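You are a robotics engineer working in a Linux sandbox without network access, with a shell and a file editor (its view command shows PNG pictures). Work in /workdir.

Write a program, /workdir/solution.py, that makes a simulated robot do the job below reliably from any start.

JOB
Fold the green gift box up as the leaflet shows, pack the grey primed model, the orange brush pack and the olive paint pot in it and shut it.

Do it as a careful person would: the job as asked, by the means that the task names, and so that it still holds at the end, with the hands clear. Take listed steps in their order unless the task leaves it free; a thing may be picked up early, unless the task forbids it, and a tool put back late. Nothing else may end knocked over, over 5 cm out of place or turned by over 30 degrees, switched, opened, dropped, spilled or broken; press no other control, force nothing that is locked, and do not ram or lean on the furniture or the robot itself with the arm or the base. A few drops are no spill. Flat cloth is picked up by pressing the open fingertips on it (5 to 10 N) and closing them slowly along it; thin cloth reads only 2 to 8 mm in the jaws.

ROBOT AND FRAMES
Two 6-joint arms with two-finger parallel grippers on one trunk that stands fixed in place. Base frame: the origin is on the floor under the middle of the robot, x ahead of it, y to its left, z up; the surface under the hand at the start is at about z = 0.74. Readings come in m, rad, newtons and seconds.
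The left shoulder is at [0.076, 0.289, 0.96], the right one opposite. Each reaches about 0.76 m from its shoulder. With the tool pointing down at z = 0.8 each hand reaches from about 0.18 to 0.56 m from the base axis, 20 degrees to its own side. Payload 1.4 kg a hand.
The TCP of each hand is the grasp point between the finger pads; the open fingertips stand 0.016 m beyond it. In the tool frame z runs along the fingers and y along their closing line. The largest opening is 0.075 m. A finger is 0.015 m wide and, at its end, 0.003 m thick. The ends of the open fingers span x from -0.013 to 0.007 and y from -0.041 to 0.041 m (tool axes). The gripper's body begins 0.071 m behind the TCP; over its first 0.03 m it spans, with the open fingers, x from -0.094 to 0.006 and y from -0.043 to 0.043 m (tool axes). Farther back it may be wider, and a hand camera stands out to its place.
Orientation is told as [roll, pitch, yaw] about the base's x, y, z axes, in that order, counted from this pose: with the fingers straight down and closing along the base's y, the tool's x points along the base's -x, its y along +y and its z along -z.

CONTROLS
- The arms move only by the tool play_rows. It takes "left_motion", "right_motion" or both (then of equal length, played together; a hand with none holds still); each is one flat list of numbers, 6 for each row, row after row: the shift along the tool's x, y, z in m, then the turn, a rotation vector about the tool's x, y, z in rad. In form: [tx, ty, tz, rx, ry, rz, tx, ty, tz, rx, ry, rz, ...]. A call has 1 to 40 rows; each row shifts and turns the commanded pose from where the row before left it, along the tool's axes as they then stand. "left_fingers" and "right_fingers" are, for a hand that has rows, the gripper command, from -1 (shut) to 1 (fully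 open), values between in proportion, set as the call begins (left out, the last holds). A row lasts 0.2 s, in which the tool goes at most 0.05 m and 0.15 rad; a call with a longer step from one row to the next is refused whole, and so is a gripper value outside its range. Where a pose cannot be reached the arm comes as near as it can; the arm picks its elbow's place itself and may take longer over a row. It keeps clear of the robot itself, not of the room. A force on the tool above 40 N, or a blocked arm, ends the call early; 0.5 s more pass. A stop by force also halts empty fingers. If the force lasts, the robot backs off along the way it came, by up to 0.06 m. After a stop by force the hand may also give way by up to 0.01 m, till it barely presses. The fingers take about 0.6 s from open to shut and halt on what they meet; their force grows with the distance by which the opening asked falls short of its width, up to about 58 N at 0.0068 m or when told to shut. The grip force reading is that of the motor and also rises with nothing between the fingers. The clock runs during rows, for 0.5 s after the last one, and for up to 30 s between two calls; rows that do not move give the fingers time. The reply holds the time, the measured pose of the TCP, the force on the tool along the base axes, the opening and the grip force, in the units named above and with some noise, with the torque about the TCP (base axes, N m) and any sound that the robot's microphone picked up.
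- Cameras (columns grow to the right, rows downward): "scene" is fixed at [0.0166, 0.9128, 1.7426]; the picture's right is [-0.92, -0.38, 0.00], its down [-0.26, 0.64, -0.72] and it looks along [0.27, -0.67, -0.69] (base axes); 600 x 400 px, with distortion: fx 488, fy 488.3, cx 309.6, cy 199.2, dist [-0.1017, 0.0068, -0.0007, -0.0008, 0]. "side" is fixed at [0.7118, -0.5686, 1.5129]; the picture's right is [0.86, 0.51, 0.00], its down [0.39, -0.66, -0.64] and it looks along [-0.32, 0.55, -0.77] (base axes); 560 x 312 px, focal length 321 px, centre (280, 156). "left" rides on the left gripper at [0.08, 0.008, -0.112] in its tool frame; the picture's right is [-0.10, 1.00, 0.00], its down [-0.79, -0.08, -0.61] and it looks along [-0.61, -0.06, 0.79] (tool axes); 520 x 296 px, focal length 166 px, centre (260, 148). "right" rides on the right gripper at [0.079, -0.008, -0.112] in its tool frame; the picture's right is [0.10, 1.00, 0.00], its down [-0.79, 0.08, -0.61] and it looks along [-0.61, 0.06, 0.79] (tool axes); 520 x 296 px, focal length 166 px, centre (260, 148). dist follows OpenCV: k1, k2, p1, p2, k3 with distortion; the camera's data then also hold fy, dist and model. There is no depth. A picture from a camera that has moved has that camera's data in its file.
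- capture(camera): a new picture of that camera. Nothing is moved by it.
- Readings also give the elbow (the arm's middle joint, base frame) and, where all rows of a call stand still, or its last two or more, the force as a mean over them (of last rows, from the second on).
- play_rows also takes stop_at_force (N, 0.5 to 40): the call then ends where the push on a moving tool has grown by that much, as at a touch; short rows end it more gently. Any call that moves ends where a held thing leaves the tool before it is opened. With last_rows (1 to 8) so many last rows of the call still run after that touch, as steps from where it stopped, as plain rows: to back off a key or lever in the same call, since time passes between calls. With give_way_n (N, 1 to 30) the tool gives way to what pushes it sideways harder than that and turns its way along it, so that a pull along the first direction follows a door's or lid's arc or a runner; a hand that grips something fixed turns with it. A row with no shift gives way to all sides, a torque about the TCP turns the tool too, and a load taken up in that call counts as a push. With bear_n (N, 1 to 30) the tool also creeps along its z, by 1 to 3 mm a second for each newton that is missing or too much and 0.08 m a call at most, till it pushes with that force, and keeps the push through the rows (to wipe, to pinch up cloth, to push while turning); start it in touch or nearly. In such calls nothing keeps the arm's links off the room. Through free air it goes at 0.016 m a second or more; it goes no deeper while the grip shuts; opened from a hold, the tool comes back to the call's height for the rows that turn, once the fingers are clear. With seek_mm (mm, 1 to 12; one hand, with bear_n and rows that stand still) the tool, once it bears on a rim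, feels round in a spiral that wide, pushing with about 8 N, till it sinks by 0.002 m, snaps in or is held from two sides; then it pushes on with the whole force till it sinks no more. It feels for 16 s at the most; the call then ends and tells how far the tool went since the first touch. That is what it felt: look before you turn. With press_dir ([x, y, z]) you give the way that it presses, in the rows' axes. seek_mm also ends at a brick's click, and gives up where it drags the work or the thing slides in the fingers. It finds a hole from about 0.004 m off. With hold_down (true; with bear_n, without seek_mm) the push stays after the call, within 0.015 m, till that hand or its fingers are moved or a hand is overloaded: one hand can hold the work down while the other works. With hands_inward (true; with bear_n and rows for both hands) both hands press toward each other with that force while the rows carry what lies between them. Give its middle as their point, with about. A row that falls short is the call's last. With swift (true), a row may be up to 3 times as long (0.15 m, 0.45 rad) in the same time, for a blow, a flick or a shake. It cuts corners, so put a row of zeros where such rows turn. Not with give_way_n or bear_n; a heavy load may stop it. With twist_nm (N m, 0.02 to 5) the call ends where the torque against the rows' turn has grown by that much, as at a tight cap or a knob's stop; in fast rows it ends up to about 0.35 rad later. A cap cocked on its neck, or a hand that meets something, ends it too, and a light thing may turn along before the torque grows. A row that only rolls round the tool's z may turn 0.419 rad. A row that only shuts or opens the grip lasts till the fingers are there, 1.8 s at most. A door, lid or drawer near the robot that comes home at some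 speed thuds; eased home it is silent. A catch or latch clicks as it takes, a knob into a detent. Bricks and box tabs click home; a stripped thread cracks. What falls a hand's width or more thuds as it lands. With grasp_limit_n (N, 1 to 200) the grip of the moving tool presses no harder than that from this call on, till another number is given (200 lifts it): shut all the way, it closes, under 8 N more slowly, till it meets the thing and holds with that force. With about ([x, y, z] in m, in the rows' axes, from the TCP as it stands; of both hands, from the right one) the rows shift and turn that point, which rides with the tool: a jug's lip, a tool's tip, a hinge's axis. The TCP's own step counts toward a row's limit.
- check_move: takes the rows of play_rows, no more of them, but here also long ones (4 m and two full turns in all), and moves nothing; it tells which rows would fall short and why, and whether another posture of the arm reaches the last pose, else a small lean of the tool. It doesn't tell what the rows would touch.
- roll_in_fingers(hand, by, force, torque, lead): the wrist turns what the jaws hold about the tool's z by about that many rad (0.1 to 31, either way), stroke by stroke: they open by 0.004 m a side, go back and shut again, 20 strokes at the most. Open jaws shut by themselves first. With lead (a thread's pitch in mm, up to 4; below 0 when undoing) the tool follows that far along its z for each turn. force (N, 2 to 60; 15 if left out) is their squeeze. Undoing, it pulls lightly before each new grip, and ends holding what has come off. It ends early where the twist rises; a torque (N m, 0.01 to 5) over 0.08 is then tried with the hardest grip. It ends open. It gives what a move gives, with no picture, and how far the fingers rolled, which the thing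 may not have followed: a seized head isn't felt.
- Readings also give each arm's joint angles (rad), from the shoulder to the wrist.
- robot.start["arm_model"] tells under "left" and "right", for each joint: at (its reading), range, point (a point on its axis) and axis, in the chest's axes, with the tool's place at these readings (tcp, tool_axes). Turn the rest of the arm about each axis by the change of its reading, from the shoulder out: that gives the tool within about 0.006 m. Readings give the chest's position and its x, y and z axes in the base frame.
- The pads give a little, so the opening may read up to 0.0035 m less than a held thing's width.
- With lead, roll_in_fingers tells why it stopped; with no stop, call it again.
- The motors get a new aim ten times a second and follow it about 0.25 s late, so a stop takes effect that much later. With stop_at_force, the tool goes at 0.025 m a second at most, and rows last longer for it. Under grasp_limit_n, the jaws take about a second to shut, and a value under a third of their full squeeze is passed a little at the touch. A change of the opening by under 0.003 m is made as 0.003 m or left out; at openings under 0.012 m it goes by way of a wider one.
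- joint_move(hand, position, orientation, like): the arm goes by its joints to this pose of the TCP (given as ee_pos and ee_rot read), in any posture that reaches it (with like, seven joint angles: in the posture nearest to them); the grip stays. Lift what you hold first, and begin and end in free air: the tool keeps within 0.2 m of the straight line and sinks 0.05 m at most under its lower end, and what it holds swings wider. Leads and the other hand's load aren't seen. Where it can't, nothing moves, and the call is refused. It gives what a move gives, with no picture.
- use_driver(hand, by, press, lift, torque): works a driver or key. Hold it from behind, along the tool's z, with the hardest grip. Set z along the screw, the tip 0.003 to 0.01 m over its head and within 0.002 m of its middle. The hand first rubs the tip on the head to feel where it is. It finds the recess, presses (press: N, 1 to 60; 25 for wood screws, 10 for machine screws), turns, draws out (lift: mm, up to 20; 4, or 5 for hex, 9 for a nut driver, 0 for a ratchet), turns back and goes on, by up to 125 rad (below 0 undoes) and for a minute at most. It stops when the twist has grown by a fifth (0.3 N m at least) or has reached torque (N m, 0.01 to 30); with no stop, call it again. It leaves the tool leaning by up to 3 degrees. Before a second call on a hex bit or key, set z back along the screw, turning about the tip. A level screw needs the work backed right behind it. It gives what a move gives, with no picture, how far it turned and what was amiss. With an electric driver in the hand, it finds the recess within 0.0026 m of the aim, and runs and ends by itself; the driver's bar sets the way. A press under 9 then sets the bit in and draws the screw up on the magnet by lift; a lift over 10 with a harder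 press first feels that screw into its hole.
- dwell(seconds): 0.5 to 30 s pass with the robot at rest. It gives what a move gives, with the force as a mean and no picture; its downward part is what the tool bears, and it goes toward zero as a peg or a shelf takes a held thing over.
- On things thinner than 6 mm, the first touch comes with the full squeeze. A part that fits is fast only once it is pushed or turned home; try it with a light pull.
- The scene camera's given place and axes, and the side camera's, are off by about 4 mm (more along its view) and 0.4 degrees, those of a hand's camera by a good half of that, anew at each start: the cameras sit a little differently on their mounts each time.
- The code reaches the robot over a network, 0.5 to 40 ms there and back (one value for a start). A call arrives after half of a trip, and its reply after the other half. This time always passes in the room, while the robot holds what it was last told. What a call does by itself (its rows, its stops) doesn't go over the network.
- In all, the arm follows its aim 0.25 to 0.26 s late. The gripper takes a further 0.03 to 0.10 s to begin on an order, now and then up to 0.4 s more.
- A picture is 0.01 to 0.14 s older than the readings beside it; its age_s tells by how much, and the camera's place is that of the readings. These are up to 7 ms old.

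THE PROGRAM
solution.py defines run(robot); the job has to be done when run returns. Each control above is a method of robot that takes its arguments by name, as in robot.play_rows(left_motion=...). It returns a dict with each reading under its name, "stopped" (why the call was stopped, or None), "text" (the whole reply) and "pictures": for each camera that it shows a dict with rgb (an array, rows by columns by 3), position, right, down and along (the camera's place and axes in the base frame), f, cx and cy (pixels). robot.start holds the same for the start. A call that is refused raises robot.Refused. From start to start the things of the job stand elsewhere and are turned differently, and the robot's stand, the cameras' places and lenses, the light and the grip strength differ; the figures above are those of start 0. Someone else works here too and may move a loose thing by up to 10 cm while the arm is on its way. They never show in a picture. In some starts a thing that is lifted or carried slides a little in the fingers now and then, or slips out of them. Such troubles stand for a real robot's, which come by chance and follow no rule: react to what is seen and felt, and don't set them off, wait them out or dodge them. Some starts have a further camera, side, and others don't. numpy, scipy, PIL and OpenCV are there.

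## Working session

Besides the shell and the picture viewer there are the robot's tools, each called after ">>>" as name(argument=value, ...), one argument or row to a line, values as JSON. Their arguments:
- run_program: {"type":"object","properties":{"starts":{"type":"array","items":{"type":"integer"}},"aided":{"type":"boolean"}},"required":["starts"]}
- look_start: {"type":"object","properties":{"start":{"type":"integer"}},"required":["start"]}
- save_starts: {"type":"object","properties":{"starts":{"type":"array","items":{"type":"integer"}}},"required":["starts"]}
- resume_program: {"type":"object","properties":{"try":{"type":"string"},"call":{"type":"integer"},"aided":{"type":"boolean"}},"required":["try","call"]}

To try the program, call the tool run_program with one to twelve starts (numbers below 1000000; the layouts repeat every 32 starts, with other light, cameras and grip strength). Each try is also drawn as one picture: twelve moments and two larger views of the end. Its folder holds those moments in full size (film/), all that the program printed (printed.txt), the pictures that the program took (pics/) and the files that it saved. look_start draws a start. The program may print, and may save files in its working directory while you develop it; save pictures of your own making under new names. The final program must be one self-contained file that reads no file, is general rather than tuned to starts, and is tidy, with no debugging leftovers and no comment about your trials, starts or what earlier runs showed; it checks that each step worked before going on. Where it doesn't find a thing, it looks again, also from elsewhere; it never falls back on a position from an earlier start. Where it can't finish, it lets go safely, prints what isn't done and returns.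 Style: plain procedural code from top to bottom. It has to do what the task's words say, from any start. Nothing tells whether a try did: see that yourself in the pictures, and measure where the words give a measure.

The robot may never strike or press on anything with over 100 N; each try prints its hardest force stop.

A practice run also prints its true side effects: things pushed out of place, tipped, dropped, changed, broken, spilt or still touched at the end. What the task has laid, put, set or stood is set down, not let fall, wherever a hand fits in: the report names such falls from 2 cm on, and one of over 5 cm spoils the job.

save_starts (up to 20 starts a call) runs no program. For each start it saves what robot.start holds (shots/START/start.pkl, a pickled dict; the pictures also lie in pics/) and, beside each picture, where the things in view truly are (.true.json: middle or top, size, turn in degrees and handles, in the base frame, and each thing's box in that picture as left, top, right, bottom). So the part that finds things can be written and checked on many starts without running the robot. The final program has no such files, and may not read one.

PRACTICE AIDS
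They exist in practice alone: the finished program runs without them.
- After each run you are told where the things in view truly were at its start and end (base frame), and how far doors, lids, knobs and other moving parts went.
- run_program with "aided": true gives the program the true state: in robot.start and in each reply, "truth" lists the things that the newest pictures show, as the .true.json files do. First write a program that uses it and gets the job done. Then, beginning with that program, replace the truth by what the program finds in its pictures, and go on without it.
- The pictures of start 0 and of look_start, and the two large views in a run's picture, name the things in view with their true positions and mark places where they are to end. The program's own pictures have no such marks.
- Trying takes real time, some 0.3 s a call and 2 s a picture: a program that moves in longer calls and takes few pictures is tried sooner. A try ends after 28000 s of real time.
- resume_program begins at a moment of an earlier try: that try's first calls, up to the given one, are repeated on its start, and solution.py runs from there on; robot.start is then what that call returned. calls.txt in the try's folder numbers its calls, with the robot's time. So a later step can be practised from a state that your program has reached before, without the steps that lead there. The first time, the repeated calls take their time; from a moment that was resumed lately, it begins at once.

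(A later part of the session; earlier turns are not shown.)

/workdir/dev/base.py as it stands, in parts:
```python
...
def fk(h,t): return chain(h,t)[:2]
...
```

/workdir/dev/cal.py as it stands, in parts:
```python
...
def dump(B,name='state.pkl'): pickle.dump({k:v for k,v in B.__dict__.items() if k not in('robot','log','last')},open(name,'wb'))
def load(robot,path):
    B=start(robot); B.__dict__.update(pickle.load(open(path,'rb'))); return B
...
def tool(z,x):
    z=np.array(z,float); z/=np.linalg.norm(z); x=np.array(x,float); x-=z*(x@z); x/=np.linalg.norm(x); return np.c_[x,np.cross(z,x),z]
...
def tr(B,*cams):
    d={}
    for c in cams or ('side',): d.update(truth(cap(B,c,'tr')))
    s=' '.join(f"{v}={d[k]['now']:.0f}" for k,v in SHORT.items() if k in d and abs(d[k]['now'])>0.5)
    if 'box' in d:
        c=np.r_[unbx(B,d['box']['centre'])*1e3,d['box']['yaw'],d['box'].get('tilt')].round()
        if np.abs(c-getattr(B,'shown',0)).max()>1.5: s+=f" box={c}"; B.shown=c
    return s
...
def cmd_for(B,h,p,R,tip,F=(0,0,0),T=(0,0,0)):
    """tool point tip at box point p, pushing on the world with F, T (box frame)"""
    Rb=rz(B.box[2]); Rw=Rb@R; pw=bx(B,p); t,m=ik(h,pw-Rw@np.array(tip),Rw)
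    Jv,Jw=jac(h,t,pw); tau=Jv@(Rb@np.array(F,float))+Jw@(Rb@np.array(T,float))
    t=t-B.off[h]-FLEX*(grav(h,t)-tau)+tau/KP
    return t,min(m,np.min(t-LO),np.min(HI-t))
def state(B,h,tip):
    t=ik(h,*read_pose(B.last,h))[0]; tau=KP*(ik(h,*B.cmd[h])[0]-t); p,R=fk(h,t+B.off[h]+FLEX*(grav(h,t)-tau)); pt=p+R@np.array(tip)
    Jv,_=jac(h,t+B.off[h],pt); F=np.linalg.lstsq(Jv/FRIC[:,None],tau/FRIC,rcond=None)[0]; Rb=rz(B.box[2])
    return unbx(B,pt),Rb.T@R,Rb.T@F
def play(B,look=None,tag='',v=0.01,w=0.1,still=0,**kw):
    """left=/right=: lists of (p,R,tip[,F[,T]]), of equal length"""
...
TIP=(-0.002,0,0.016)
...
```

```bash
cd /workdir; cat dev/vis.py dev/cal.py
```

```text
TOP=0.0028
HALF=np.array([(0,-178),(33,-178),(34,-181),(66,-181),(67,-178),(85,-178),(88,-132),(88,-126),(91,-126),(91,-74),(94,-74),(94,-132),(127,-132),(138,-112),(138,-74),(139.5,-74),(139.5,74),(138,74),(138,111),(127,131),(94,131),(94,76),(90,76),(90,126),(87,126),(87,133),(97,137),(108,148),(118,163),(126,177),(126,247),(87,261),(87,269),(82,269),(70,309),(0,309)])*1e-3
def outline_samples(step=0.005):
    P=[];N=[];I=[]
    for i,(a,b) in enumerate(zip(HALF[:-1],HALF[1:])):
        L=np.linalg.norm(b-a)
        if L<0.008 or (0.089<a[0]<0.095 and abs(a[0]-b[0])<1e-4): continue
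        d=(b-a)/L
        for s in np.linspace(0.003,L-0.003,max(1,int(L/step))):
            for m in (1,-1): P.append((a+d*s)*[m,1]); N.append([m*d[1],-d[0]]); I.append(i)
    return np.array(P),np.array(N),np.array(I)
def cam_pose(c): 
    R=np.array([c['right'],c['down'],c['along']],float).T; U,_,V=np.linalg.svd(R)
    return np.array(c['position'],float),U@V
def project(c,Pc):
    z=np.maximum(Pc[...,2],1e-3); x=Pc[...,0]/z; y=Pc[...,1]/z
    if 'dist' in c:
        k1,k2,p1,p2,k3=c['dist']; r=np.minimum(x*x+y*y,1.5); g=1+k1*r+k2*r*r+k3*r**3
        x,y=x*g+2*p1*x*y+p2*(r+2*x*x), y*g+p1*(r+2*y*y)+2*p2*x*y
    return np.stack([c['f']*x+c['cx']-0.5,c.get('fy',c['f'])*y+c['cy']-0.5],-1)
def sample(im,uv): return cv2.remap(im,uv[...,0].astype(np.float32),uv[...,1].astype(np.float32),cv2.INTER_LINEAR,borderMode=cv2.BORDER_CONSTANT,borderValue=0)
def layers(c):
    im=c['rgb'].astype(np.float32); sm=cv2.GaussianBlur(im,(0,0),0.8)
    green=(sm[...,1]-np.maximum(sm[...,0],sm[...,2]))/(sm[...,1]+15)
    return green,np.ascontiguousarray(0.5*(im[...,0]+im[...,2]))
def find_edges(c,lay,A,Bq,reach):
    green,lum=lay; a=project(c,A); t=project(c,Bq[0])-a; t/=np.linalg.norm(t,axis=1,keepdims=True)+1e-9
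    n=np.c_[t[:,1],-t[:,0]]; n*=np.sign(np.sum(n*(project(c,Bq[1])-a),1))[:,None]
    s=np.arange(-reach-4,reach+4.1,0.5); uv=a[:,None]+n[:,None]*s[None,:,None]
    G=sample(green,uv); Lm=sample(lum,uv); k=np.arange(8,len(s)-8)
    grad=(Lm[:,k+2]-Lm[:,k-2])/(Lm[:,k+5]+20)
    ok=(np.maximum(G[:,k-5],G[:,k-8])>0.13)&(G[:,k+6]<0.09)&(Lm[:,k+5]>1.35*Lm[:,k-5])
    sc=grad*ok*(1-0.3*np.abs(s[k])/reach); j=sc.argmax(1); r=np.arange(len(a)); good=(sc[r,j]>0.15)&(A[:,2]>0.03)
    j=k[j]; lo=np.min([Lm[r,j-d] for d in (2,3,4,5)],0); hi=Lm[r,j+5]
    w=np.clip((np.stack([Lm[r,j+d] for d in range(-3,4)],1)-lo[:,None])/(hi-lo+1e-6)[:,None],0,1)
    off=s[j]+0.5*(3.5-w.sum(1))
    return a+n*off[:,None],n,good
def fit_flat(c,p,R,reaches=(30,20,12,7,4,3,2,2)):
    """p,R: camera in the box frame"""
    P,N,I=outline_samples(); lay=layers(c)
    for reach in reaches:
        z=np.where(np.sum((p[:2]-P)*N,1)>0,0.0,TOP); X=np.c_[P,z]
        f=lambda X,p=p,R=R:(X-p)@R
        q,n,good=find_edges(c,lay,f(X),(f(X+np.c_[-N[:,1],N[:,0],0*z]*1e-3),f(X+np.c_[N,0*z]*1e-3)),reach)
        if good.sum()<12: return None
        for it in range(4):
            res=lambda d:np.sum((project(c,(X[good]-p-d[:3])@(Rot.from_rotvec(d[3:]).as_matrix()@R))-q[good])*n[good],1)
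            r=res(np.zeros(6)); J=np.stack([(res(np.eye(6)[i]*1e-5)-r)/1e-5 for i in range(6)],1)
            w=1/(1+(r/max(0.4,reach/4))**2)**2; H=J.T@(J*w[:,None])+np.diag([1e3]*3+[30]*3)*reach
            d=-np.linalg.solve(H,J.T@(w*r)); p=p+d[:3]; R=Rot.from_rotvec(d[3:]).as_matrix()@R
    return dict(p=p,R=R,n=int((np.abs(r)<1).sum()),rms=float(np.sqrt(np.sum(w*r*r)/w.sum())),H=H,r=r,I=I[good],q=q[good],X=X[good],nn=n[good])
from scipy.optimize import least_squares
TABLE=0.74
FLEX=np.array([0,0.0008,0.0012,0.010,0.008,0])
def grav(h,t):
    p,R,P,A=chain(h,t)
    C=np.array([(P[1]+P[2])/2,(P[2]+P[3])/2,(P[3]+P[4])/2,P[4]+R[:,2]*0.02,P[4]+R[:,2]*0.085]); m=np.array([1.47,0.98,0.47,0.4,0.5])*9.81
    g=np.zeros(6)
    for j in range(1,6):
        d=m[j-1:]@(C[j-1:]-P[j]); g[j]=d[0]*A[j][1]-d[1]*A[j][0]
    return g
def to_true(B,h,p,R):
    t=ik(h,p,R)[0]; return fk(h,t+B.off[h]+FLEX*grav(h,t))
def to_read(B,h,p,R):
    t=ik(h,p,R)[0]-B.off[h]; return fk(h,t-FLEX*grav(h,t))
def true_now(B,h): return to_true(B,h,*read_pose(B.last,h))
def truth(r):
    d={t['name'].replace('green gift box','').strip() or 'box':t for t in r.get('truth',[])}; return d
def solve_cal(B,obs,box):
    def res(x):
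        o=[]; Rb=rz(x[2]); pb=np.array([x[0],x[1],TABLE])
        for a in obs:
            k=3 if a['h']=='left' else 15
            p,R=fk(a['h'],a['t']+x[k:k+6]); pc=p+R@(a['m'][0]+x[k+6:k+9]); Rc=R@Rot.from_rotvec(x[k+9:k+12]).as_matrix()@a['m'][1]
            o.append(a['W']@np.r_[Rb.T@(pc-pb)-a['p'],Rot.from_matrix(Rb.T@Rc@a['R'].T).as_rotvec()])
        pr=np.array([0.035]*6+[0.002]*3+[0.004]*3)
        return np.r_[np.ravel(o),x[3:15]/pr,x[15:]/pr]
    r=least_squares(res,np.r_[box,np.zeros(24)],loss='soft_l1',x_scale=0.01); x=r.x
    B.off={'left':x[3:9],'right':x[15:21]}; B.mount={'left':x[9:15],'right':x[21:27]}; B.box=x[:3]
    print('cal',x[:3],np.degrees(x[2]).round(1),'L',np.degrees(x[3:9]).round(1),(x[9:12]*1e3).round(1),'R',np.degrees(x[15:21]).round(1),(x[21:24]*1e3).round(1),'cost',round(r.cost,1))
def observe_flat(B,h,box):
    c=cap(B,h,'cal')['pictures'][h]; p,R=read_pose(B.last,h); pc,Rc=cam_pose(c); Rb=rz(box[2]); pb=np.array([box[0],box[1],TABLE])
    f=fit_flat(c,Rb.T@(pc-pb),Rb.T@Rc)
    if f is None or f['n']<50: return None
    t=ik(h,p,R)[0]; C=np.linalg.inv(f['H'])*0.5**2+np.diag([0.0008**2]*3+[0.003**2]*3)
    return dict(h=h,t=t+FLEX*grav(h,t),m=(R.T@(pc-p),R.T@Rc),p=f['p'],R=f['R'],W=np.linalg.cholesky(np.linalg.inv(C)).T)
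def quick_cal(B):
    b=truth(B.robot.start)['box']; box=np.r_[b['centre'][:2],np.radians(b['yaw'])]; obs=[]; B.verbose=False
    for h,o in (('left','right'),('right','left')):
        s=SIDE[h]; go(B,**{o:([0.25,-0.36*s,0.96],rpy(0,0,0))})
        for d,a in (((-.04,.06,.15),(-.3,-.2,0)),((0,0,.08),(-.5,-.3,-1.2)),((.05,.02,.1),(-.4,-.5,0.3)),((-.08,0.02,.08),(-.2,0,0.6)),((-.03,0.08,.07),(-.6,0,-0.6))):
            if go(B,**{h:(np.array([box[0]+d[0],box[1]+d[1]*s-0.03*(s<0),TABLE+d[2]]),rpy(a[0]*s,a[1],a[2]*s))},still=2) is None: continue
            a=observe_flat(B,h,box)
            if a: obs.append(a)
        go(B,**{h:([0.28,0.28*s,0.92],rpy(0,0,0))})
    solve_cal(B,obs,box); B.verbose=True
def dump(B,name='state.pkl'): pickle.dump({k:v for k,v in B.__dict__.items() if k not in('robot','log','last')},open(name,'wb'))
def load(robot,path):
    B=start(robot); B.__dict__.update(pickle.load(open(path,'rb'))); return B
def bx(B,p): return rz(B.box[2])@np.array(p,float)+[B.box[0],B.box[1],TABLE]
def unbx(B,p): return rz(B.box[2]).T@(np.array(p,float)-[B.box[0],B.box[1],TABLE])
def tool(z,x):
    z=np.array(z,float); z/=np.linalg.norm(z); x=np.array(x,float); x-=z*(x@z); x/=np.linalg.norm(x); return np.c_[x,np.cross(z,x),z]
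def at(B,h,p,R,tip=(0,0,0.016)):
    """pose (read frame) that puts the tool point tip at box point p; R in the box frame"""
    Rw=rz(B.box[2])@R; return to_read(B,h,bx(B,p)-Rw@np.array(tip),Rw)
def tip_now(B,h,tip=(0,0,0.016)):
    p,R=true_now(B,h); return unbx(B,p+R@np.array(tip))
SHORT={'left side':'LS','right side':'RS','left front ear':'LF','right front ear':'RF','left back ear':'LB','right back ear':'RB','front wall':'FW','wall top':'WT','inner wall':'IW','back wall':'BW','lid':'LID','left lid wing':'LW','right lid wing':'RW','lid flap':'FL'}
def tr(B,*cams):
    d={}
    for c in cams or ('side',): d.update(truth(cap(B,c,'tr')))
    s=' '.join(f"{v}={d[k]['now']:.0f}" for k,v in SHORT.items() if k in d and abs(d[k]['now'])>0.5)
    if 'box' in d:
        c=np.r_[unbx(B,d['box']['centre'])*1e3,d['box']['yaw'],d['box'].get('tilt')].round()
        if np.abs(c-getattr(B,'shown',0)).max()>1.5: s+=f" box={c}"; B.shown=c
    return s
def mv(B,h,p,R,tip=(0,0,0.016),f=None,look=None,tag='',**kw):
    if f is not None: kw[h+'_fingers']=f
    B.verbose=False; r=go(B,**{h:at(B,h,p,R,tip)},**kw)
    if r is None: return
    ex={k:v for k,v in r.items() if 'reach' in k or 'sound' in k or 'hear' in k}
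    print(f"{tag} {h[0]} cmd={(np.array(p)*1e3).round(1)} tip={(tip_now(B,h,tip)*1e3).round(1)} F={(rz(B.box[2]).T@r[h+'_contact_force']).round(0)} w={r[h+'_gripper_width']*1e3:.0f}",r['stopped'] or '',ex or '',tr(B,*look) if look else '')
    return r
def path(B,h,W,tip=(0,0,0.016),v=0.004,w=0.1,still=0,look=None,tag='',f=None,**kw):
    """W: list of (p,R) in the box frame, played in as few calls as may be"""
    rows=[]; cur=B.cmd[h]
    for p,R in W:
        nxt=at(B,h,p,R,tip)
        if ik(h,*nxt)[1]<0.01: print('UNREACHABLE',tag,p,ik(h,*nxt)[0]); break
        n=max(1,int(np.ceil(np.linalg.norm(nxt[0]-cur[0])/v)),int(np.ceil(Rot.from_matrix(cur[1].T@nxt[1]).magnitude()/w)))
        rows+=rows_to(*cur,*nxt,n); cur=nxt
    rows+=[0.0]*6*still; B.cmd[h]=cur
    if f is not None: kw[h+'_fingers']=f
    for i in range(0,len(rows),240): r=B.robot.play_rows(**{h+'_motion':rows[i:i+240]},**kw); B.last=r
    ex={k:v for k,v in r.items() if 'reach' in k or 'sound' in k or 'hear' in k}
    print(f"{tag} {h[0]} cmd={(np.array(p)*1e3).round()} tip={(tip_now(B,h,tip)*1e3).round(1)} F={(rz(B.box[2]).T@r[h+'_contact_force']).round(0)} w={r[h+'_gripper_width']*1e3:.0f}",r['stopped'] or '',ex or '',tr(B,*look) if look else '')
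    return r
def relocate(B,h):
    """flat blank seen from hand h where it stands"""
    c=cap(B,h,'loc')['pictures'][h]; p,R=read_pose(B.last,h); pc,Rc=cam_pose(c); mp,mR=R.T@(pc-p),R.T@Rc
    p,R=true_now(B,h); pc=p+R@(mp+B.mount[h][:3]); Rc=R@Rot.from_rotvec(B.mount[h][3:]).as_matrix()@mR
    f=fit_flat(c,unbx(B,pc),rz(B.box[2]).T@Rc); M=Rc@f['R'].T; yaw=np.arctan2(M[1,0]-M[0,1],M[0,0]+M[1,1]); o=pc-rz(yaw)@f['p']
    print('relocate',f['n'],(unbx(B,o)*1e3).round(1),np.degrees(yaw-B.box[2]).round(1)); B.box=np.r_[o[:2],yaw]
def joints(B,h):
    r=B.last; p,R=read_pose(r,h); t=ik(h,p,R)[0]; tc=ik(h,*B.cmd[h])[0]
    _,_,P,A=chain(h,t); F=np.array(r[h+'_contact_force']); T=np.array(r[h+'_wrist_torque'])
    return t,tc-t,np.array([A[j]@(np.cross(p-P[j],F)+T) for j in range(6)])
KP=np.array([80,80,80,10,10,10.]); FRIC=np.array([0.6,0.8,0.8,0.08,0.08,0.08])
def jac(h,t,pt):
    _,_,P,A=chain(h,t); return np.cross(A,pt-P),A
def cmd_for(B,h,p,R,tip,F=(0,0,0),T=(0,0,0)):
    """tool point tip at box point p, pushing on the world with F, T (box frame)"""
    Rb=rz(B.box[2]); Rw=Rb@R; pw=bx(B,p); t,m=ik(h,pw-Rw@np.array(tip),Rw)
    Jv,Jw=jac(h,t,pw); tau=Jv@(Rb@np.array(F,float))+Jw@(Rb@np.array(T,float))
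    t=t-B.off[h]-FLEX*(grav(h,t)-tau)+tau/KP
    return t,min(m,np.min(t-LO),np.min(HI-t))
def state(B,h,tip):
    t=ik(h,*read_pose(B.last,h))[0]; tau=KP*(ik(h,*B.cmd[h])[0]-t); p,R=fk(h,t+B.off[h]+FLEX*(grav(h,t)-tau)); pt=p+R@np.array(tip)
    Jv,_=jac(h,t+B.off[h],pt); F=np.linalg.lstsq(Jv/FRIC[:,None],tau/FRIC,rcond=None)[0]; Rb=rz(B.box[2])
    return unbx(B,pt),Rb.T@R,Rb.T@F
def play(B,look=None,tag='',v=0.01,w=0.1,still=0,**kw):
    """left=/right=: lists of (p,R,tip[,F[,T]]), of equal length"""
    H=[h for h in SIDE if h in kw]; W={h:kw.pop(h) for h in H}; rows={h:[] for h in H}; cur=dict(B.cmd)
    for i in range(len(W[H[0]])):
        nxt={}; n=1
        for h in H:
            t,m=cmd_for(B,h,*W[h][i])
            if m<0.005: print('UNREACHABLE',tag,h,W[h][i][0],t); raise SystemExit
            nxt[h]=fk(h,t); n=max(n,int(np.ceil(np.linalg.norm(nxt[h][0]-cur[h][0])/v)),int(np.ceil(Rot.from_matrix(cur[h][1].T@nxt[h][1]).magnitude()/w)))
        for h in H: rows[h]+=rows_to(*cur[h],*nxt[h],n); cur[h]=nxt[h]
    for h in H: rows[h]+=[0.0]*6*still
    B.cmd=cur
    for i in range(0,len(rows[H[0]]),240):
        r=B.robot.play_rows(**{h+'_motion':rows[h][i:i+240] for h in H},**kw); B.last=r
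        if r['stopped'] or any('reach' in k for k in r):
            print('STOP',r['stopped'],{k:v for k,v in r.items() if 'reach' in k})
            if getattr(B,'strict',True): raise SystemExit
    ex={k:str(v)[:90] for k,v in r.items() if 'reach' in k or 'sound' in k or 'hear' in k}; s=tag
    for h in H:
        p,R,F=state(B,h,W[h][-1][2]); e=np.degrees(Rot.from_matrix(R@W[h][-1][1].T).as_rotvec())
        s+=f" {h[0]} {(np.array(W[h][-1][0])*1e3).round().astype(int)} d={((p-W[h][-1][0])*1e3).round(1)} r={e.round().astype(int)} F={F.round(1)} w={r[h+'_gripper_width']*1e3:.1f} g={r[h+'_grasp_force']:.0f} o={np.linalg.norm(read_pose(r,h)[0]-B.cmd[h][0])*1e3:.0f}"
    print(s.replace('  ',' ').replace('[ ','['),r['stopped'] or '',ex or '',tr(B,*look) if look else '')
    return r
def fing(w): return float(np.clip(w/0.0375-1,-1,1))
HAND=np.array([(2,0,12,8,1),(4,6,-14,9,1),(6,20,-58,9,1),(-35,12,-25,12,1),(-78,22,-56,11,1),(-19,40,-88,10,2),(-80,31,-85,14,2),(-44,0,-115,28,0),(-43,0,-156,33,0),(8,0,-133,10,0),(42,0,-124,10,0),(90,0,-123,15,0)])
def balls(h,t,w=0.075):
    p,R,P,_=chain(h,t); R3=rz(t[0])@ry(t[1]+t[2]); R4=R3@ry(t[3]); R5=R4@rz(t[4]); C=[];r=[]
    for x,y,z,q,k in HAND:
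        for s in ((1,-1) if k else (1,)): C.append(p+R@[x*1e-3,s*(y*1e-3+(k==1)*w/2),z*1e-3]); r.append(q*1e-3)
    for o,M,v,q in ((P[4],R5,(0,0,-.005),.03),(P[4],R5,(0,0,.068),.036),(P[3],R4,(.015,0,.005),.05),(P[2],R3,(.22,0,.06),.044),(P[2],R3,(.16,0,.057),.038),(P[2],R3,(.1,0,.05),.04),(P[2],R3,(.04,0,.05),.06)):
        C.append(o+M@v); r.append(q)
    return np.array(C),np.array(r)
def gap(a,b): return (np.linalg.norm(a[0][:,None]-b[0][None],axis=-1)-a[1][:,None]-b[1][None]).min()
def body_gap(h,a):
    d=np.maximum([-.3,-.433,.797]-a[0],a[0]-[.163,.433,.87]); e=np.linalg.norm(np.maximum(d,0),axis=-1)+np.minimum(d.max(-1),0)
    return min((e-a[1]).min(),(np.linalg.norm(a[0][:-3]-[.07,.3*SIDE[h],.93],axis=1)-a[1][:-3]-0.07).min())
TIP=(-0.002,0,0.016)
def best_hold(B,h,spots,others,F=(0,0,-24),w=0.075):
    """others: waypoints of the working hand"""
    o='left' if h=='right' else 'right'; O=[]
    for q in others:
        O+=[balls(o,cmd_for(B,o,*q)[0],w),balls(o,cmd_for(B,o,*q[:3])[0],w)]
    O=(np.vstack([a[0] for a in O]),np.concatenate([a[1] for a in O])); best=(-9,)
    for p in spots:
        for lean in (0,0.15,0.3,0.45,0.6):
            for az in np.arange(0,6.2,np.pi/4) if lean else (0,):
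                for c in np.arange(0,6.2,np.pi/4):
                    R=tool((np.sin(lean)*np.cos(az),np.sin(lean)*np.sin(az),-np.cos(lean)),(np.cos(c),np.sin(c),0))
                    t1,m1=cmd_for(B,h,p,R,TIP,F); t0,m0=cmd_for(B,h,p,R,TIP); m2=cmd_for(B,h,np.array(p)+[0,0,0.07],R,TIP)[1]
                    if min(m0,m1,m2)<0.08: continue
                    off=np.linalg.norm(fk(h,t1)[0]-fk(h,t0)[0]); g=min(min(gap(b,O),body_gap(h,b)) for b in (balls(h,t1,0),balls(h,t0,0)))
                    s=min(g,0.03)-0.3*max(0,off-0.06)-0.01*lean-(off>0.11)
                    if s>best[0]: best=(s,p,R,g,off,lean)
    print('hold',best[1],best[2][:,2].round(2),best[2][:,0].round(2),np.round(best[3:],3)); return best[1:3]
```

```bash
cd /workdir; cat dev/e9.py; echo ------; cat dev/e10.py; echo -----; cat dev/mont.py dev/mk.sh; ls runs/025_start22 runs/025_start22/* | head -50; ls start0/pics shots/22 shots/22/pics
```

```text
def run(robot):
    B=load(robot,'/workdir/runs/005_start22/state.pkl'); L=('left',)
    y=0.03; xi=0.071; N=24; z=0.0045
    def Rt(psi):
        a=np.radians(psi); return tool((np.sin(a),0,-np.cos(a)),(0,1,0))
    inner=lambda w:(-0.002,-w/2-0.001,0.016)
    P=lambda psi,w,n=N,x=xi:((x,y,z),Rt(psi),inner(w),(0,0,-n))
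    W=lambda:B.last['left_gripper_width']
    play(B,left=[((xi,y,0.05),Rt(-2.5),inner(0.075))],left_fingers=1,v=0.04,still=1)
    play(B,left=[P(-2.5,0.075,0),P(-2.5,0.075)],v=0.02)
    for top,w0,w1,H in ((19,0.070,0.067,12),(30,0.070,0.062,9),(30,0.064,0.052,9)):
        play(B,left=[P(-2.5,w0)],left_fingers=-1,grasp_limit_n=H,still=4)
        ws=np.linspace(W(),w1,7)[1:]; an=np.linspace(-2.5,top,7)[1:]
        play(B,left=[P(a,w) for a,w in zip(an,ws)],w=0.1,v=0.02,look=L,tag='tilt')
        play(B,left=[P(top,0.075,15)],left_fingers=1,still=1,v=0.02)
        play(B,left=[P(15,0.075),P(-2.5,0.075)],v=0.02,look=L)
    dump(B)
    play(B,left=[P(-3,0.045,N,0.085)],left_fingers=-1,grasp_limit_n=40,still=3,look=L)
    play(B,left=[P(-3,W(),N,0.088)],still=3,look=L)
    dump(B,'s2.pkl')
    for top in (0,20,35,50):
        play(B,left=[P(a,0.003,8,0.088) for a in np.linspace(0,top,4)],left_fingers=-1,v=0.02,look=L)
        play(B,left=[P(top,0.07,8,0.088-0.01)],left_fingers=fing(0.07),still=2,v=0.02,look=L)
        play(B,left=[P(0,0.07,8,0.088)],v=0.02)
        play(B,left=[P(0,0.003,8,0.088)],left_fingers=-1,v=0.02,still=4)
    dump(B,'s3.pkl')
------
def run(robot):
    B=load(robot,'/workdir/runs/005_start22/state.pkl'); L=('left',)
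    y=0.03; Rv=tool((-0.09,0,-1),(0,1,0)); out=(-0.002,0.0375,0.016)
    A=lambda th,r:(0.0925+r*np.cos(np.radians(th)),y,0.003+r*np.sin(np.radians(th)))
    over=lambda th:(A(th,0.038),Rv,out,(-8*np.sin(np.radians(th)),0,8*np.cos(np.radians(th))))
    S=[(p,Rv,out,F) for p,F in (((0.1415,y,0.002),(-3,0,-4)),((0.1415,y,0.002),(-7,0,-4)),((0.1415,y,0.002),(-11,0,-3)),((0.1415,y,0.003),(-11,0,0)),((0.141,y,0.008),(-11,0,2.5)),((0.1385,y,0.016),(-10,0,4)),((0.135,y,0.022),(-9,0,3)),((0.130,y,0.027),(-8,0,2)),((0.118,y,0.031),(-7,0,1)),((0.107,y,0.035),(-7,0,0)),(A(90,0.036),(-7,0,0)))]
    HP,Rr=best_hold(B,'right',[(-0.06,-0.05,0.003),(-0.03,-0.05,0.003)],S[2::3]+[over(110),over(140)],(3,0,-24))
    play(B,left=[((0.150,y,0.05),Rv,out)],v=0.04,look=L)
    play(B,right=[(np.array(HP)+[0,0,0.05],Rr,TIP)],right_fingers=-1,v=0.04)
    play(B,right=[(HP,Rr,TIP),(HP,Rr,TIP,(3,0,-24))],v=0.02)
    play(B,left=[((0.150,y,0.002),Rv,out),((0.150,y,0.002),Rv,out,(0,0,-3))],v=0.015,look=L); dump(B,'s1.pkl')
    for q in S:
        play(B,left=[q],look=L)
        if state(B,'left',out)[0][0]<q[0][0]-0.03: return
    back=lambda:play(B,left=[(A(90,0.038),Rv,out),((0.135,y,0.03),Rv,out)],look=L,v=0.02,tag='back')
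    back()
    for th in (110,125,140):
        play(B,left=[(A(60,0.04),Rv,out),(A(90,0.038),Rv,out,(-4,0,0)),over(th)],look=L,v=0.015)
        back()
    robot.dwell(seconds=20); print(tr(B,*L))
    dump(B)
-----
import sys,glob
from PIL import Image, ImageDraw
# usage: mont.py out cols scale files...
out,cols,sc=sys.argv[1],int(sys.argv[2]),float(sys.argv[3]); fs=sys.argv[4:]
ims=[]
for f in fs:
    crop=None
    if '@' in f: f,c=f.split('@'); crop=tuple(int(v) for v in c.split(','))
    im=Image.open(f).convert('RGB')
    if crop: im=im.crop(crop)
    im=im.resize((int(im.width*sc),int(im.height*sc)),Image.LANCZOS); ImageDraw.Draw(im).text((3,3),f.split('/')[-1],fill=(255,255,0)); ims.append(im)
w=max(i.width for i in ims); h=max(i.height for i in ims)
W=Image.new('RGB',(w*cols,h*((len(ims)+cols-1)//cols)))
for k,i in enumerate(ims): W.paste(i,((k%cols)*w,(k//cols)*h))
W.save(out)
cd /workdir; cat dev/base.py dev/vis.py dev/cal.py dev/$1.py > solution.py; python3 -c "import ast;ast.parse(open('solution.py').read())"
runs/025_start22/calls.txt
runs/025_start22/film.png
runs/025_start22/printed.txt
runs/025_start22/solution.py

runs/025_start22:
calls.txt
film
film.png
pics
printed.txt
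solution.py

runs/025_start22/film:
00_32s.png
01_32s.png
02_38s.png
03_38s.png
04_38s.png
05_38s.png
06_43s.png
07_43s.png
08_43s.png
09_43s.png
10_43s.png
11_43s.png

runs/025_start22/pics:
034_left.json
034_left.png
shots/22:
pics
start.pkl

shots/22/pics:
000_left.json
000_left.png
000_left.true.json
000_right.json
000_right.png
000_right.true.json
000_scene.json
000_scene.png
000_scene.true.json
000_side.json
000_side.png
000_side.true.json

start0/pics:
000_left.json
000_left.png
000_right.json
000_right.png
000_scene.json
000_scene.png
000_side.json
000_side.png
```

View /workdir/start0/pics/000_scene.png

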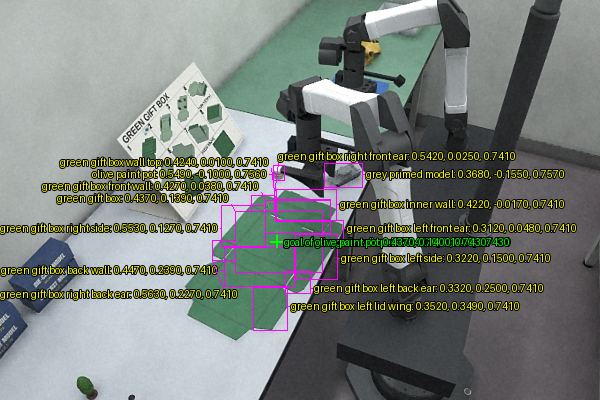

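```bash
cd /workdir; cat >> dev/cal.py <<'EOF'
EZ=np.array([0,0,1.])
def rad(a): return np.radians(a)
class Hinge:
    """o: point on the hinge, u: outward, c: where the hand's camera points"""
    def __init__(s,o,u,c):
        s.o=np.array(o,float); s.u=np.array(u,float); s.c=np.array(c,float); s.k=np.sign(s.R(0)[:,1]@s.u)
    def R(s,psi): return tool(np.sin(rad(psi))*s.u-np.cos(rad(psi))*EZ,s.c)
    def P(s,a,z): return s.o*[1,1,0]+a*s.u+z*EZ
    def arc(s,th,r): return s.P(r*np.cos(rad(th)),0.003+r*np.sin(rad(th)))
    def V(s,a,z): return a*s.u+z*EZ
    def inner(s,w): return (-0.002,-s.k*(w/2+0.001),0.016)
    def outer(s,w,d=0): return (-0.002,s.k*w/2,0.016-d)
def pinch(B,h,G,look,edge=0.05,N=24,top=19):
    xi=edge-0.0705; z=0.0045
    P=lambda psi,w,n=N:(G.P(xi,z),G.R(psi),G.inner(w),(0,0,-n)); fg=h+'_fingers'
    play(B,**{h:[(G.P(xi,0.05),G.R(-2.5),G.inner(0.075))],fg:1},v=0.04,still=1)
    play(B,**{h:[P(-2.5,0.075,0),P(-2.5,0.075)]},v=0.02)
    play(B,**{h:[P(-2.5,0.07)],fg:-1},grasp_limit_n=12,still=4)
    w=B.last[h+'_gripper_width']
    play(B,**{h:[P(a,w) for a,w in zip(np.linspace(-2.5,top,7)[1:],np.linspace(w,w-0.004,7)[1:])]},v=0.02,look=look,tag='tilt')
    play(B,**{h:[P(top,0.075,15),P(top,0.075,0),(G.P(xi,0.04),G.R(0),G.inner(0.075))],fg:1},v=0.02,look=look)
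EOF
cat > dev/e12.py <<'EOF'
def run(robot):
    B=load(robot,'/workdir/runs/005_start22/state.pkl'); L=('left',)
    G=Hinge((0.092,0.04,0),(1,0,0),(0,1,0)); out=G.outer(0.075); Rv=G.R(-4)
    pinch(B,'left',G,L)
    play(B,left=[(G.P(0.062,0.04),Rv,out)],v=0.04)
    Rr=tool((0.25,0.3,-1),(1,-1,0)); HP=np.array((-0.06,-0.05,0.003))
    play(B,right=[(HP+[0,0,0.06],Rr,TIP)],right_fingers=-1,v=0.04,grasp_limit_n=30)
    play(B,right=[(HP,Rr,TIP),(HP,Rr,TIP,(3,0,-20))],v=0.02)
    play(B,left=[(G.P(0.060,0.003),Rv,out)],v=0.015,look=L); dump(B,'s1.pkl')
    S=[(G.P(0.049,0.003),Rv,out,G.V(-4,0)),(G.P(0.049,0.003),Rv,out,G.V(-9,0))]
    for th,fz in ((20,2),(32,2.5),(45,2),(60,1)): S.append((G.arc(th,0.049)-0.009*EZ,Rv,out,G.V(-9,fz)))
    S+=[(G.P(0.012,0.034),Rv,out,G.V(-7,0)),(G.P(0.002,0.034),Rv,out,G.V(-7,0))]
    for q in S:
        play(B,left=[q],look=L)
        if state(B,'left',out)[0][0]<q[0][0]-0.03: return
    play(B,left=[(G.P(0.055,0.025),Rv,out)],look=L,v=0.02,tag='back')
    play(B,right=[(HP,Rr,TIP),(HP+[0,0,0.07],Rr,TIP),(HP+[-0.03,-0.17,0.1],Rr,TIP)],v=0.03); dump(B,'s2.pkl')
    mid=(-0.002,0,0.016)
    def grip(th,f):
        return (G.arc(th,0.026),G.R(th-90),mid,(0,0,-f))
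    for top in (110,125,140):
        play(B,left=[grip(85,0)],left_fingers=-1,v=0.01,grasp_limit_n=200,still=3,look=L,tag='grip')
        play(B,left=[grip(a,5) for a in np.linspace(85,top,5)],look=L,tag='over',still=1)
        play(B,left=[grip(a,2) for a in np.linspace(top,85,5)],look=L)
        play(B,left=[grip(85,0)],left_fingers=1,still=3,look=L,tag='rest')
    dump(B)
EOF
sh dev/mk.sh e12
```

```text
(no output)
```

>>> resume_program(
  try="005_start22",
  call=24,
  aided=true,
)

```text
start 22: the program ran to its end; ended at 63 s after 24 calls; force stops 0; side effects: gift is still touched; gift right side is still touched; picture: runs/026_start22/film.png
truly, at the start (base frame, m): green gift box middle [0.38, 0.076, 0.741], turned 2.0 degrees; grey primed model middle [0.477, -0.145, 0.757], turned -62.0 degrees; green gift box inside top [0.38, 0.078, 0.743], turned 2.0 degrees; orange brush pack middle [0.321, -0.212, 0.75], turned 0.0 degrees; olive paint pot middle [0.309, -0.15, 0.756], turned -64.0 degrees; green gift box left side middle [0.264, 0.073, 0.741], turned to 0.0 degrees (shut 90.0, open 0.0); green gift box left back ear middle [0.261, 0.173, 0.741], turned to 0.0 degrees (shut 90.0, open 0.0); green gift box back wall middle [0.377, 0.177, 0.741], turned to -0.0 degrees (shut 90.0, open 0.0); green gift box inner wall middle [0.384, -0.081, 0.741], turned to -0.0 degrees (shut 90.0, open 0.0); green gift box wall top middle [0.383, -0.053, 0.741], turned to -0.0 degrees (shut 90.0, open 0.0); green gift box left front ear middle [0.267, -0.03, 0.741], turned to -0.0 degrees (shut 90.0, open 0.0); green gift box front wall middle [0.383, -0.025, 0.741], turned to -0.0 degrees (shut 90.0, open 0.0); green gift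 box left lid wing middle [0.268, 0.273, 0.741], turned to 0.0 degrees (shut 90.0, open 0.0); green gift box lid middle [0.374, 0.273, 0.741], turned to 0.0 degrees (shut 90.0, open 0.0); green gift box right side middle [0.496, 0.079, 0.741], turned to 0.0 degrees (shut 90.0, open 0.0); green gift box right back ear middle [0.493, 0.18, 0.741], turned to 0.0 degrees (shut 90.0, open 0.0)
truly, at the end (base frame, m): green gift box middle [0.374, 0.08, 0.741], turned 6.0 degrees; grey primed model middle [0.477, -0.145, 0.757], turned -62.0 degrees; green gift box inside top [0.374, 0.082, 0.743], turned 6.0 degrees; orange brush pack middle [0.321, -0.212, 0.75], turned 0.0 degrees; green gift box right side middle [0.465, 0.09, 0.766], turned to 90.1 degrees (shut 90.0, open 0.0); green gift box left front ear middle [0.269, -0.034, 0.742], turned to 0.0 degrees (shut 90.0, open 0.0); green gift box right back ear middle [0.454, 0.19, 0.766], turned to 0.0 degrees (shut 90.0, open 0.0); green gift box left side middle [0.258, 0.068, 0.742], turned to 0.0 degrees (shut 90.0, open 0.0); green gift box front wall middle [0.384, -0.021, 0.742], turned to 0.0 degrees (shut 90.0, open 0.0); green gift box wall top middle [0.387, -0.048, 0.742], turned to -0.0 degrees (shut 90.0, open 0.0); green gift box back wall middle [0.363, 0.181, 0.741], turned to 0.0 degrees (shut 90.0, open 0.0); green gift box inner wall middle [0.39, -0.076, 0.742], turned to -0.0 degrees (shut 90.0, open 0.0); green gift box right front ear middle [0.475, -0.012, 0.766], turned to -0.0 degrees (shut 90.0, open 0.0); green gift box left back ear middle [0.248, 0.168, 0.742], turned to 0.0 degrees (shut 90.0, open 0.0); green gift box right lid wing middle [0.458, 0.291, 0.742], turned to 0.0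 degrees (shut 90.0, open 0.0); green gift box lid middle [0.353, 0.276, 0.742], turned to -0.0 degrees (shut 90.0, open 0.0)
truly, parts that move: green gift box left side turns from 90 (shut) to 0 (open) degrees: 0 at the start, 0 to 0 on the way, 0 at the end; green gift box left back ear turns from 90 (shut) to 0 (open) degrees: 0 at the start, 0 to 0 on the way, 0 at the end; green gift box back wall turns from 90 (shut) to 0 (open) degrees: -0 at the start, -0 to -0 on the way, 0 at the end; green gift box inner wall turns from 90 (shut) to 0 (open) degrees: -0 at the start, -0 to -0 on the way, -0 at the end; green gift box wall top turns from 90 (shut) to 0 (open) degrees: -0 at the start, -0 to -0 on the way, -0 at the end; green gift box left front ear turns from 90 (shut) to 0 (open) degrees: -0 at the start, -0 to -0 on the way, 0 at the end; green gift box front wall turns from 90 (shut) to 0 (open) degrees: -0 at the start, -0 to -0 on the way, 0 at the end; green gift box left lid wing turns from 90 (shut) to 0 (open) degrees: 0 at the start, 0 to 0 on the way, 0 at the end
 l [72 40 50] d=[0.2 0.3 3. ] r=[0 0 1] F=[-0.2 0.3 -0.7] w=75.1 g=0 o=3   
 l [72 40 4] d=[-0.7 -2.7 0.1] r=[0 0 0] F=[-0.1  0.3 -24. ] w=75.1 g=0 o=75   
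 l [72 40 4] d=[-0.3 -1.3 0. ] r=[0 0 0] F=[-0.  0.2 -24. ] w=68.3 g=9 o=74   
tilt l [72 40 4] d=[1.3 -1.3 -0.1] r=[-1 0 0] F=[-0.1  0.1 -23.6] w=64.5 g=8 o=100   RS=29 box=[-2. 12.  1.  2.  0.]
 l [72 40 40] d=[-1.7 0.9 1.5] r=[0 0 0] F=[0.1 -0. -0.4] w=75.1 g=0 o=2   RS=9
 l [154 40 40] d=[2.6 -0.6 5.2] r=[0 -1 0] F=[0.2 0. -1.2] w=75.1 g=0 o=5   
 r [-60 -50 63] d=[-0.8 -2.9 1.2] r=[0 0 0] F=[0.2 0.5 -1.5] w=0.0 g=30 o=3   
 r [-60 -50  3] d=[-1.7 1.8 2. ] r=[0 1 1] F=[4.2  0.4 -21.6] w=0.0 g=30 o=92   
 l [152 40  3] d=[0.3 0.9 5.1] r=[0 0 0] F=[0.1 0. -1.2] w=75.1 g=0 o=5   RS=9
 l [141 40  3] d=[0.7 2.5 -0.3] r=[0 0 0] F=[-4.1 -0.1 0.4] w=75.1 g=0 o=30   RS=10
 l [141 40  3] d=[0.1 4. 3.8] r=[1 0 0] F=[-8.3 -0.5 -1.2] w=75.1 g=1 o=66   RS=14
 l [138 40 11] d=[-6.4 14.7 2.6] r=[3 1 1] F=[-8.3 -1.9 1. ] w=75.1 g=1 o=56   RS=22 box=[-7. 16.  1.  5.  0.]
 l [134 40 20] d=[-8.5 16.5 2.7] r=[3 2 1] F=[-7.6 -2.1 1.3] w=75.1 g=0 o=53   RS=35
 l [127 40 29] d=[-12.4 16.3  5.4] r=[3 2 1] F=[-7.1 -2. -0.3] w=75.1 g=0 o=50   RS=53
 l [116 40 36] d=[-30.7 12.4  0.8] r=[3 6 1] F=[-4.8 -1. -1.3] w=75.1 g=0 o=36   RS=90
```

```bash
cd /workdir; tail -3 runs/026_start22/calls.txt | cut -c1-200; cat > dev/e13.py <<'EOF'
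def run(robot):
    B=load(robot,'/workdir/runs/026_start22/s1.pkl'); L=('left',)
    G=Hinge((0.092,0.04,0),(1,0,0),(0,1,0)); out=G.outer(0.075); Rv=G.R(-4)
    Rr=tool((0.25,0.3,-1),(1,-1,0)); HP=np.array((-0.06,-0.05,0.003))
    B.cmd['left']=fk('left',cmd_for(B,'left',G.arc(60,0.049)-0.009*EZ,Rv,out,G.V(-9,1))[0])
    play(B,left=[(G.P(0.05,0.025),Rv,out)],look=L,v=0.02,tag='back')
    play(B,right=[(HP,Rr,TIP),(HP+[0,0,0.07],Rr,TIP),(HP+[-0.03,-0.17,0.1],Rr,TIP)],v=0.03)
    B.box+=[-0.006,0.004,rad(4)]; dump(B,'s2.pkl')
    mid=(-0.002,0,0.016)
    def grip(th,f):
        return (G.arc(th,0.026),G.R(th-90),mid,(0,0,-f))
    for top in (110,125,140):
        play(B,left=[grip(85,0)],left_fingers=-1,v=0.01,grasp_limit_n=200,still=3,look=L,tag='grip')
        play(B,left=[grip(a,5) for a in np.linspace(85,top,5)],look=L,tag='over',still=1)
        play(B,left=[grip(a,2) for a in np.linspace(top,85,5)],look=L)
        play(B,left=[grip(85,0)],left_fingers=1,still=3,look=L,tag='rest')
    dump(B)
EOF
sh dev/mk.sh e13
```

```text
46 61.8 s capture
47 62.7 s play_rows
48 62.8 s capture
```

>>> resume_program(
  try="026_start22",
  call=48,
  aided=true,
)

```text
start 22: the program ran to its end; ended at 93 s after 27 calls; force stops 0; side effects: none; picture: runs/027_start22/film.png
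truly, at the start (base frame, m): green gift box middle [0.38, 0.076, 0.741], turned 2.0 degrees; grey primed model middle [0.477, -0.145, 0.757], turned -62.0 degrees; green gift box inside top [0.38, 0.078, 0.743], turned 2.0 degrees; orange brush pack middle [0.321, -0.212, 0.75], turned 0.0 degrees; olive paint pot middle [0.309, -0.15, 0.756], turned -64.0 degrees; green gift box left side middle [0.264, 0.073, 0.741], turned to 0.0 degrees (shut 90.0, open 0.0); green gift box left back ear middle [0.261, 0.173, 0.741], turned to 0.0 degrees (shut 90.0, open 0.0); green gift box back wall middle [0.377, 0.177, 0.741], turned to -0.0 degrees (shut 90.0, open 0.0); green gift box inner wall middle [0.384, -0.081, 0.741], turned to -0.0 degrees (shut 90.0, open 0.0); green gift box wall top middle [0.383, -0.053, 0.741], turned to -0.0 degrees (shut 90.0, open 0.0); green gift box left front ear middle [0.267, -0.03, 0.741], turned to -0.0 degrees (shut 90.0, open 0.0); green gift box front wall middle [0.383, -0.025, 0.741], turned to -0.0 degrees (shut 90.0, open 0.0); green gift box left lid wing middle [0.268, 0.273, 0.741], turned to 0.0 degrees (shut 90.0, open 0.0); green gift box lid middle [0.374, 0.273, 0.741], turned to 0.0 degrees (shut 90.0, open 0.0); green gift box right side middle [0.496, 0.079, 0.741], turned to 0.0 degrees (shut 90.0, open 0.0); green gift box right back ear middle [0.493, 0.18, 0.741], turned to 0.0 degrees (shut 90.0, open 0.0)
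truly, at the end (base frame, m): green gift box middle [0.382, 0.087, 0.742], turned 5.0 degrees; grey primed model middle [0.477, -0.145, 0.757], turned -62.0 degrees; green gift box inside top [0.382, 0.089, 0.743], turned 5.0 degrees; orange brush pack middle [0.321, -0.212, 0.75], turned 0.0 degrees; olive paint pot middle [0.309, -0.15, 0.756], turned -64.0 degrees; green gift box right side middle [0.48, 0.096, 0.765], turned to 74.2 degrees (shut 90.0, open 0.0); green gift box right back ear middle [0.472, 0.196, 0.765], turned to -1.2 degrees (shut 90.0, open 0.0); green gift box back wall middle [0.373, 0.188, 0.742], turned to -0.0 degrees (shut 90.0, open 0.0); green gift box right front ear middle [0.489, -0.006, 0.765], turned to -1.2 degrees (shut 90.0, open 0.0); green gift box front wall middle [0.391, -0.013, 0.742], turned to 0.0 degrees (shut 90.0, open 0.0); green gift box left front ear middle [0.275, -0.025, 0.742], turned to -0.0 degrees (shut 90.0, open 0.0); green gift box right lid wing middle [0.47, 0.296, 0.742], turned to 0.0 degrees (shut 90.0, open 0.0); green gift box inner wall middle [0.395, -0.069, 0.742], turned to 0.0 degrees (shut 90.0, open 0.0); green gift box wall top middle [0.393, -0.041, 0.742], turned to 0.0 degrees (shut 90.0, open 0.0); green gift box lid middle [0.365, 0.284, 0.742], turned to -0.0 degrees (shut 90.0, open 0.0); green gift box left side middle [0.266, 0.077, 0.742], turned to 0.2 degrees (shut 90.0, open 0.0)
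truly, parts that move: green gift box left side turns from 90 (shut) to 0 (open) degrees: 0 at the start, 0 to 0.2 on the way, 0.2 at the end; green gift box left back ear turns from 90 (shut) to 0 (open) degrees: 0 at the start, 0 to 0.2 on the way, 0.2 at the end; green gift box back wall turns from 90 (shut) to 0 (open) degrees: -0 at the start, -0 to 0.1 on the way, -0 at the end; green gift box inner wall turns from 90 (shut) to 0 (open) degrees: -0 at the start, -0 to -0 on the way, 0 at the end; green gift box wall top turns from 90 (shut) to 0 (open) degrees: -0 at the start, -0 to -0 on the way, 0 at the end; green gift box left front ear turns from 90 (shut) to 0 (open) degrees: -0 at the start, -0 to -0 on the way, -0 at the end; green gift box front wall turns from 90 (shut) to 0 (open) degrees: -0 at the start, -0 to -0 on the way, 0 at the end; green gift box left lid wing turns from 90 (shut) to 0 (open) degrees: 0 at the start, 0 to 0 on the way, 0 at the end
back l [142 40 25] d=[1.1 -2.9 1.1] r=[0 0 0] F=[0.4 -0. -0.7] w=75.1 g=0 o=3   RS=43 box=[-8. 16.  1.  6.  0.]
 r [-90 -220 103] d=[-0.  1.  1.1] r=[0 0 0] F=[0.8 0.4 -1.6] w=0.0 g=30 o=2   
grip l [94 40 29] d=[2.6 -3.4 12.1] r=[-1 -1 0] F=[0.4 0.4 -3.8] w=1.9 g=59 o=12   RS=85 box=[-4. 21.  2.  5.  0.]
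over l [83 40 27] d=[-4.4 -2.7 13. ] r=[0 1 0] F=[4.3  0.7 -11.3] w=1.9 g=58 o=32   RS=108
 l [94 40 29] d=[3.8 -4.1 12.3] r=[0 -2 -1] F=[-0.2 0.2 -5.9] w=1.9 g=59 o=18   RS=86 box=[-1. 21.  1.  5.  0.]
rest l [94 40 29] d=[3.3 -2.6 9. ] r=[0 -1 0] F=[-0.2 0.3 -2.7] w=74.5 g=0 o=9   RS=56 box=[-4. 21.  2.  5.  0.]
grip l [94 40 29] d=[-1.7 -0.6 12.6] r=[0 0 0] F=[0.5 0.4 -3.9] w=1.9 g=59 o=12   RS=84 box=[-8. 20.  2.  6.  0.]
over l [77 40 24] d=[2.6 -1.2 10.9] r=[0 -1 0] F=[3.1 0.1 -9.2] w=1.9 g=59 o=37   RS=126 box=[ 9. 20.  1.  5.  0.]
 l [94 40 29] d=[12.5 -2.2 12.9] r=[0 -3 0] F=[-1. -0.4 -5.9] w=1.9 g=59 o=21   RS=88
rest l [94 40 29] d=[2.9 -2.3 3.9] r=[0 -1 0] F=[-0.3 0.1 -1.2] w=74.8 g=0 o=5   RS=65 box=[ 4. 20.  2.  5.  0.]
grip l [94 40 29] d=[-1.4 -1.1 6.8] r=[0 0 0] F=[0.3 0.3 -2.1] w=1.9 g=60 o=7   RS=85 box=[-6. 20.  2.  5.  0.]
over l [72 40 20] d=[-1.6 -1.1 6. ] r=[0 0 0] F=[4.4 0.1 -7.7] w=2.2 g=59 o=33   RS=139 RF=-5 RB=-5 box=[ 3. 20.  1.  5.  0.]
 l [94 40 29] d=[9.5 -1.9 7.4] r=[0 -3 -1] F=[-1.4 -0.1 -3.9] w=1.9 g=59 o=16   RS=88 RF=-1 RB=-1 box=[ 7. 19.  2.  5.  0.]
rest l [94 40 29] d=[0.7 0.1 1.9] r=[0 -1 0] F=[-0.4 -0. -0.4] w=74.8 g=0 o=2   RS=74 RF=-1 RB=-1
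```

```bash
cd /workdir; tail -1 runs/027_start22/calls.txt | cut -c1-200; cat > dev/e13.py <<'EOF'
def run(robot):
    B=load(robot,'/workdir/runs/027_start22/state.pkl'); L=('left',)
    G=Hinge((0.092,0.04,0),(1,0,0),(0,1,0)); B.strict=False
    mid=(-0.002,0,0.016)
    def grip(th,f):
        return (G.arc(th,0.032),G.R(th-90),mid,(0,0,-f))
    for top,wait in ((135,0),(135,25),(135,0),(150,0),(150,10)):
        play(B,left=[grip(85,0)],left_fingers=-1,v=0.01,grasp_limit_n=200,still=3)
        play(B,left=[grip(a,6) for a in np.linspace(85,top,5)],look=L,tag='over',still=1)
        if wait: robot.dwell(seconds=wait)
        play(B,left=[grip(a,2) for a in np.linspace(top,85,5)])
        play(B,left=[grip(85,0)],left_fingers=1,still=3,look=L,tag='rest')
    robot.dwell(seconds=25); print(tr(B,*L))
    dump(B)
EOF
sh dev/mk.sh e13
```

```text
75 93.3 s capture
```

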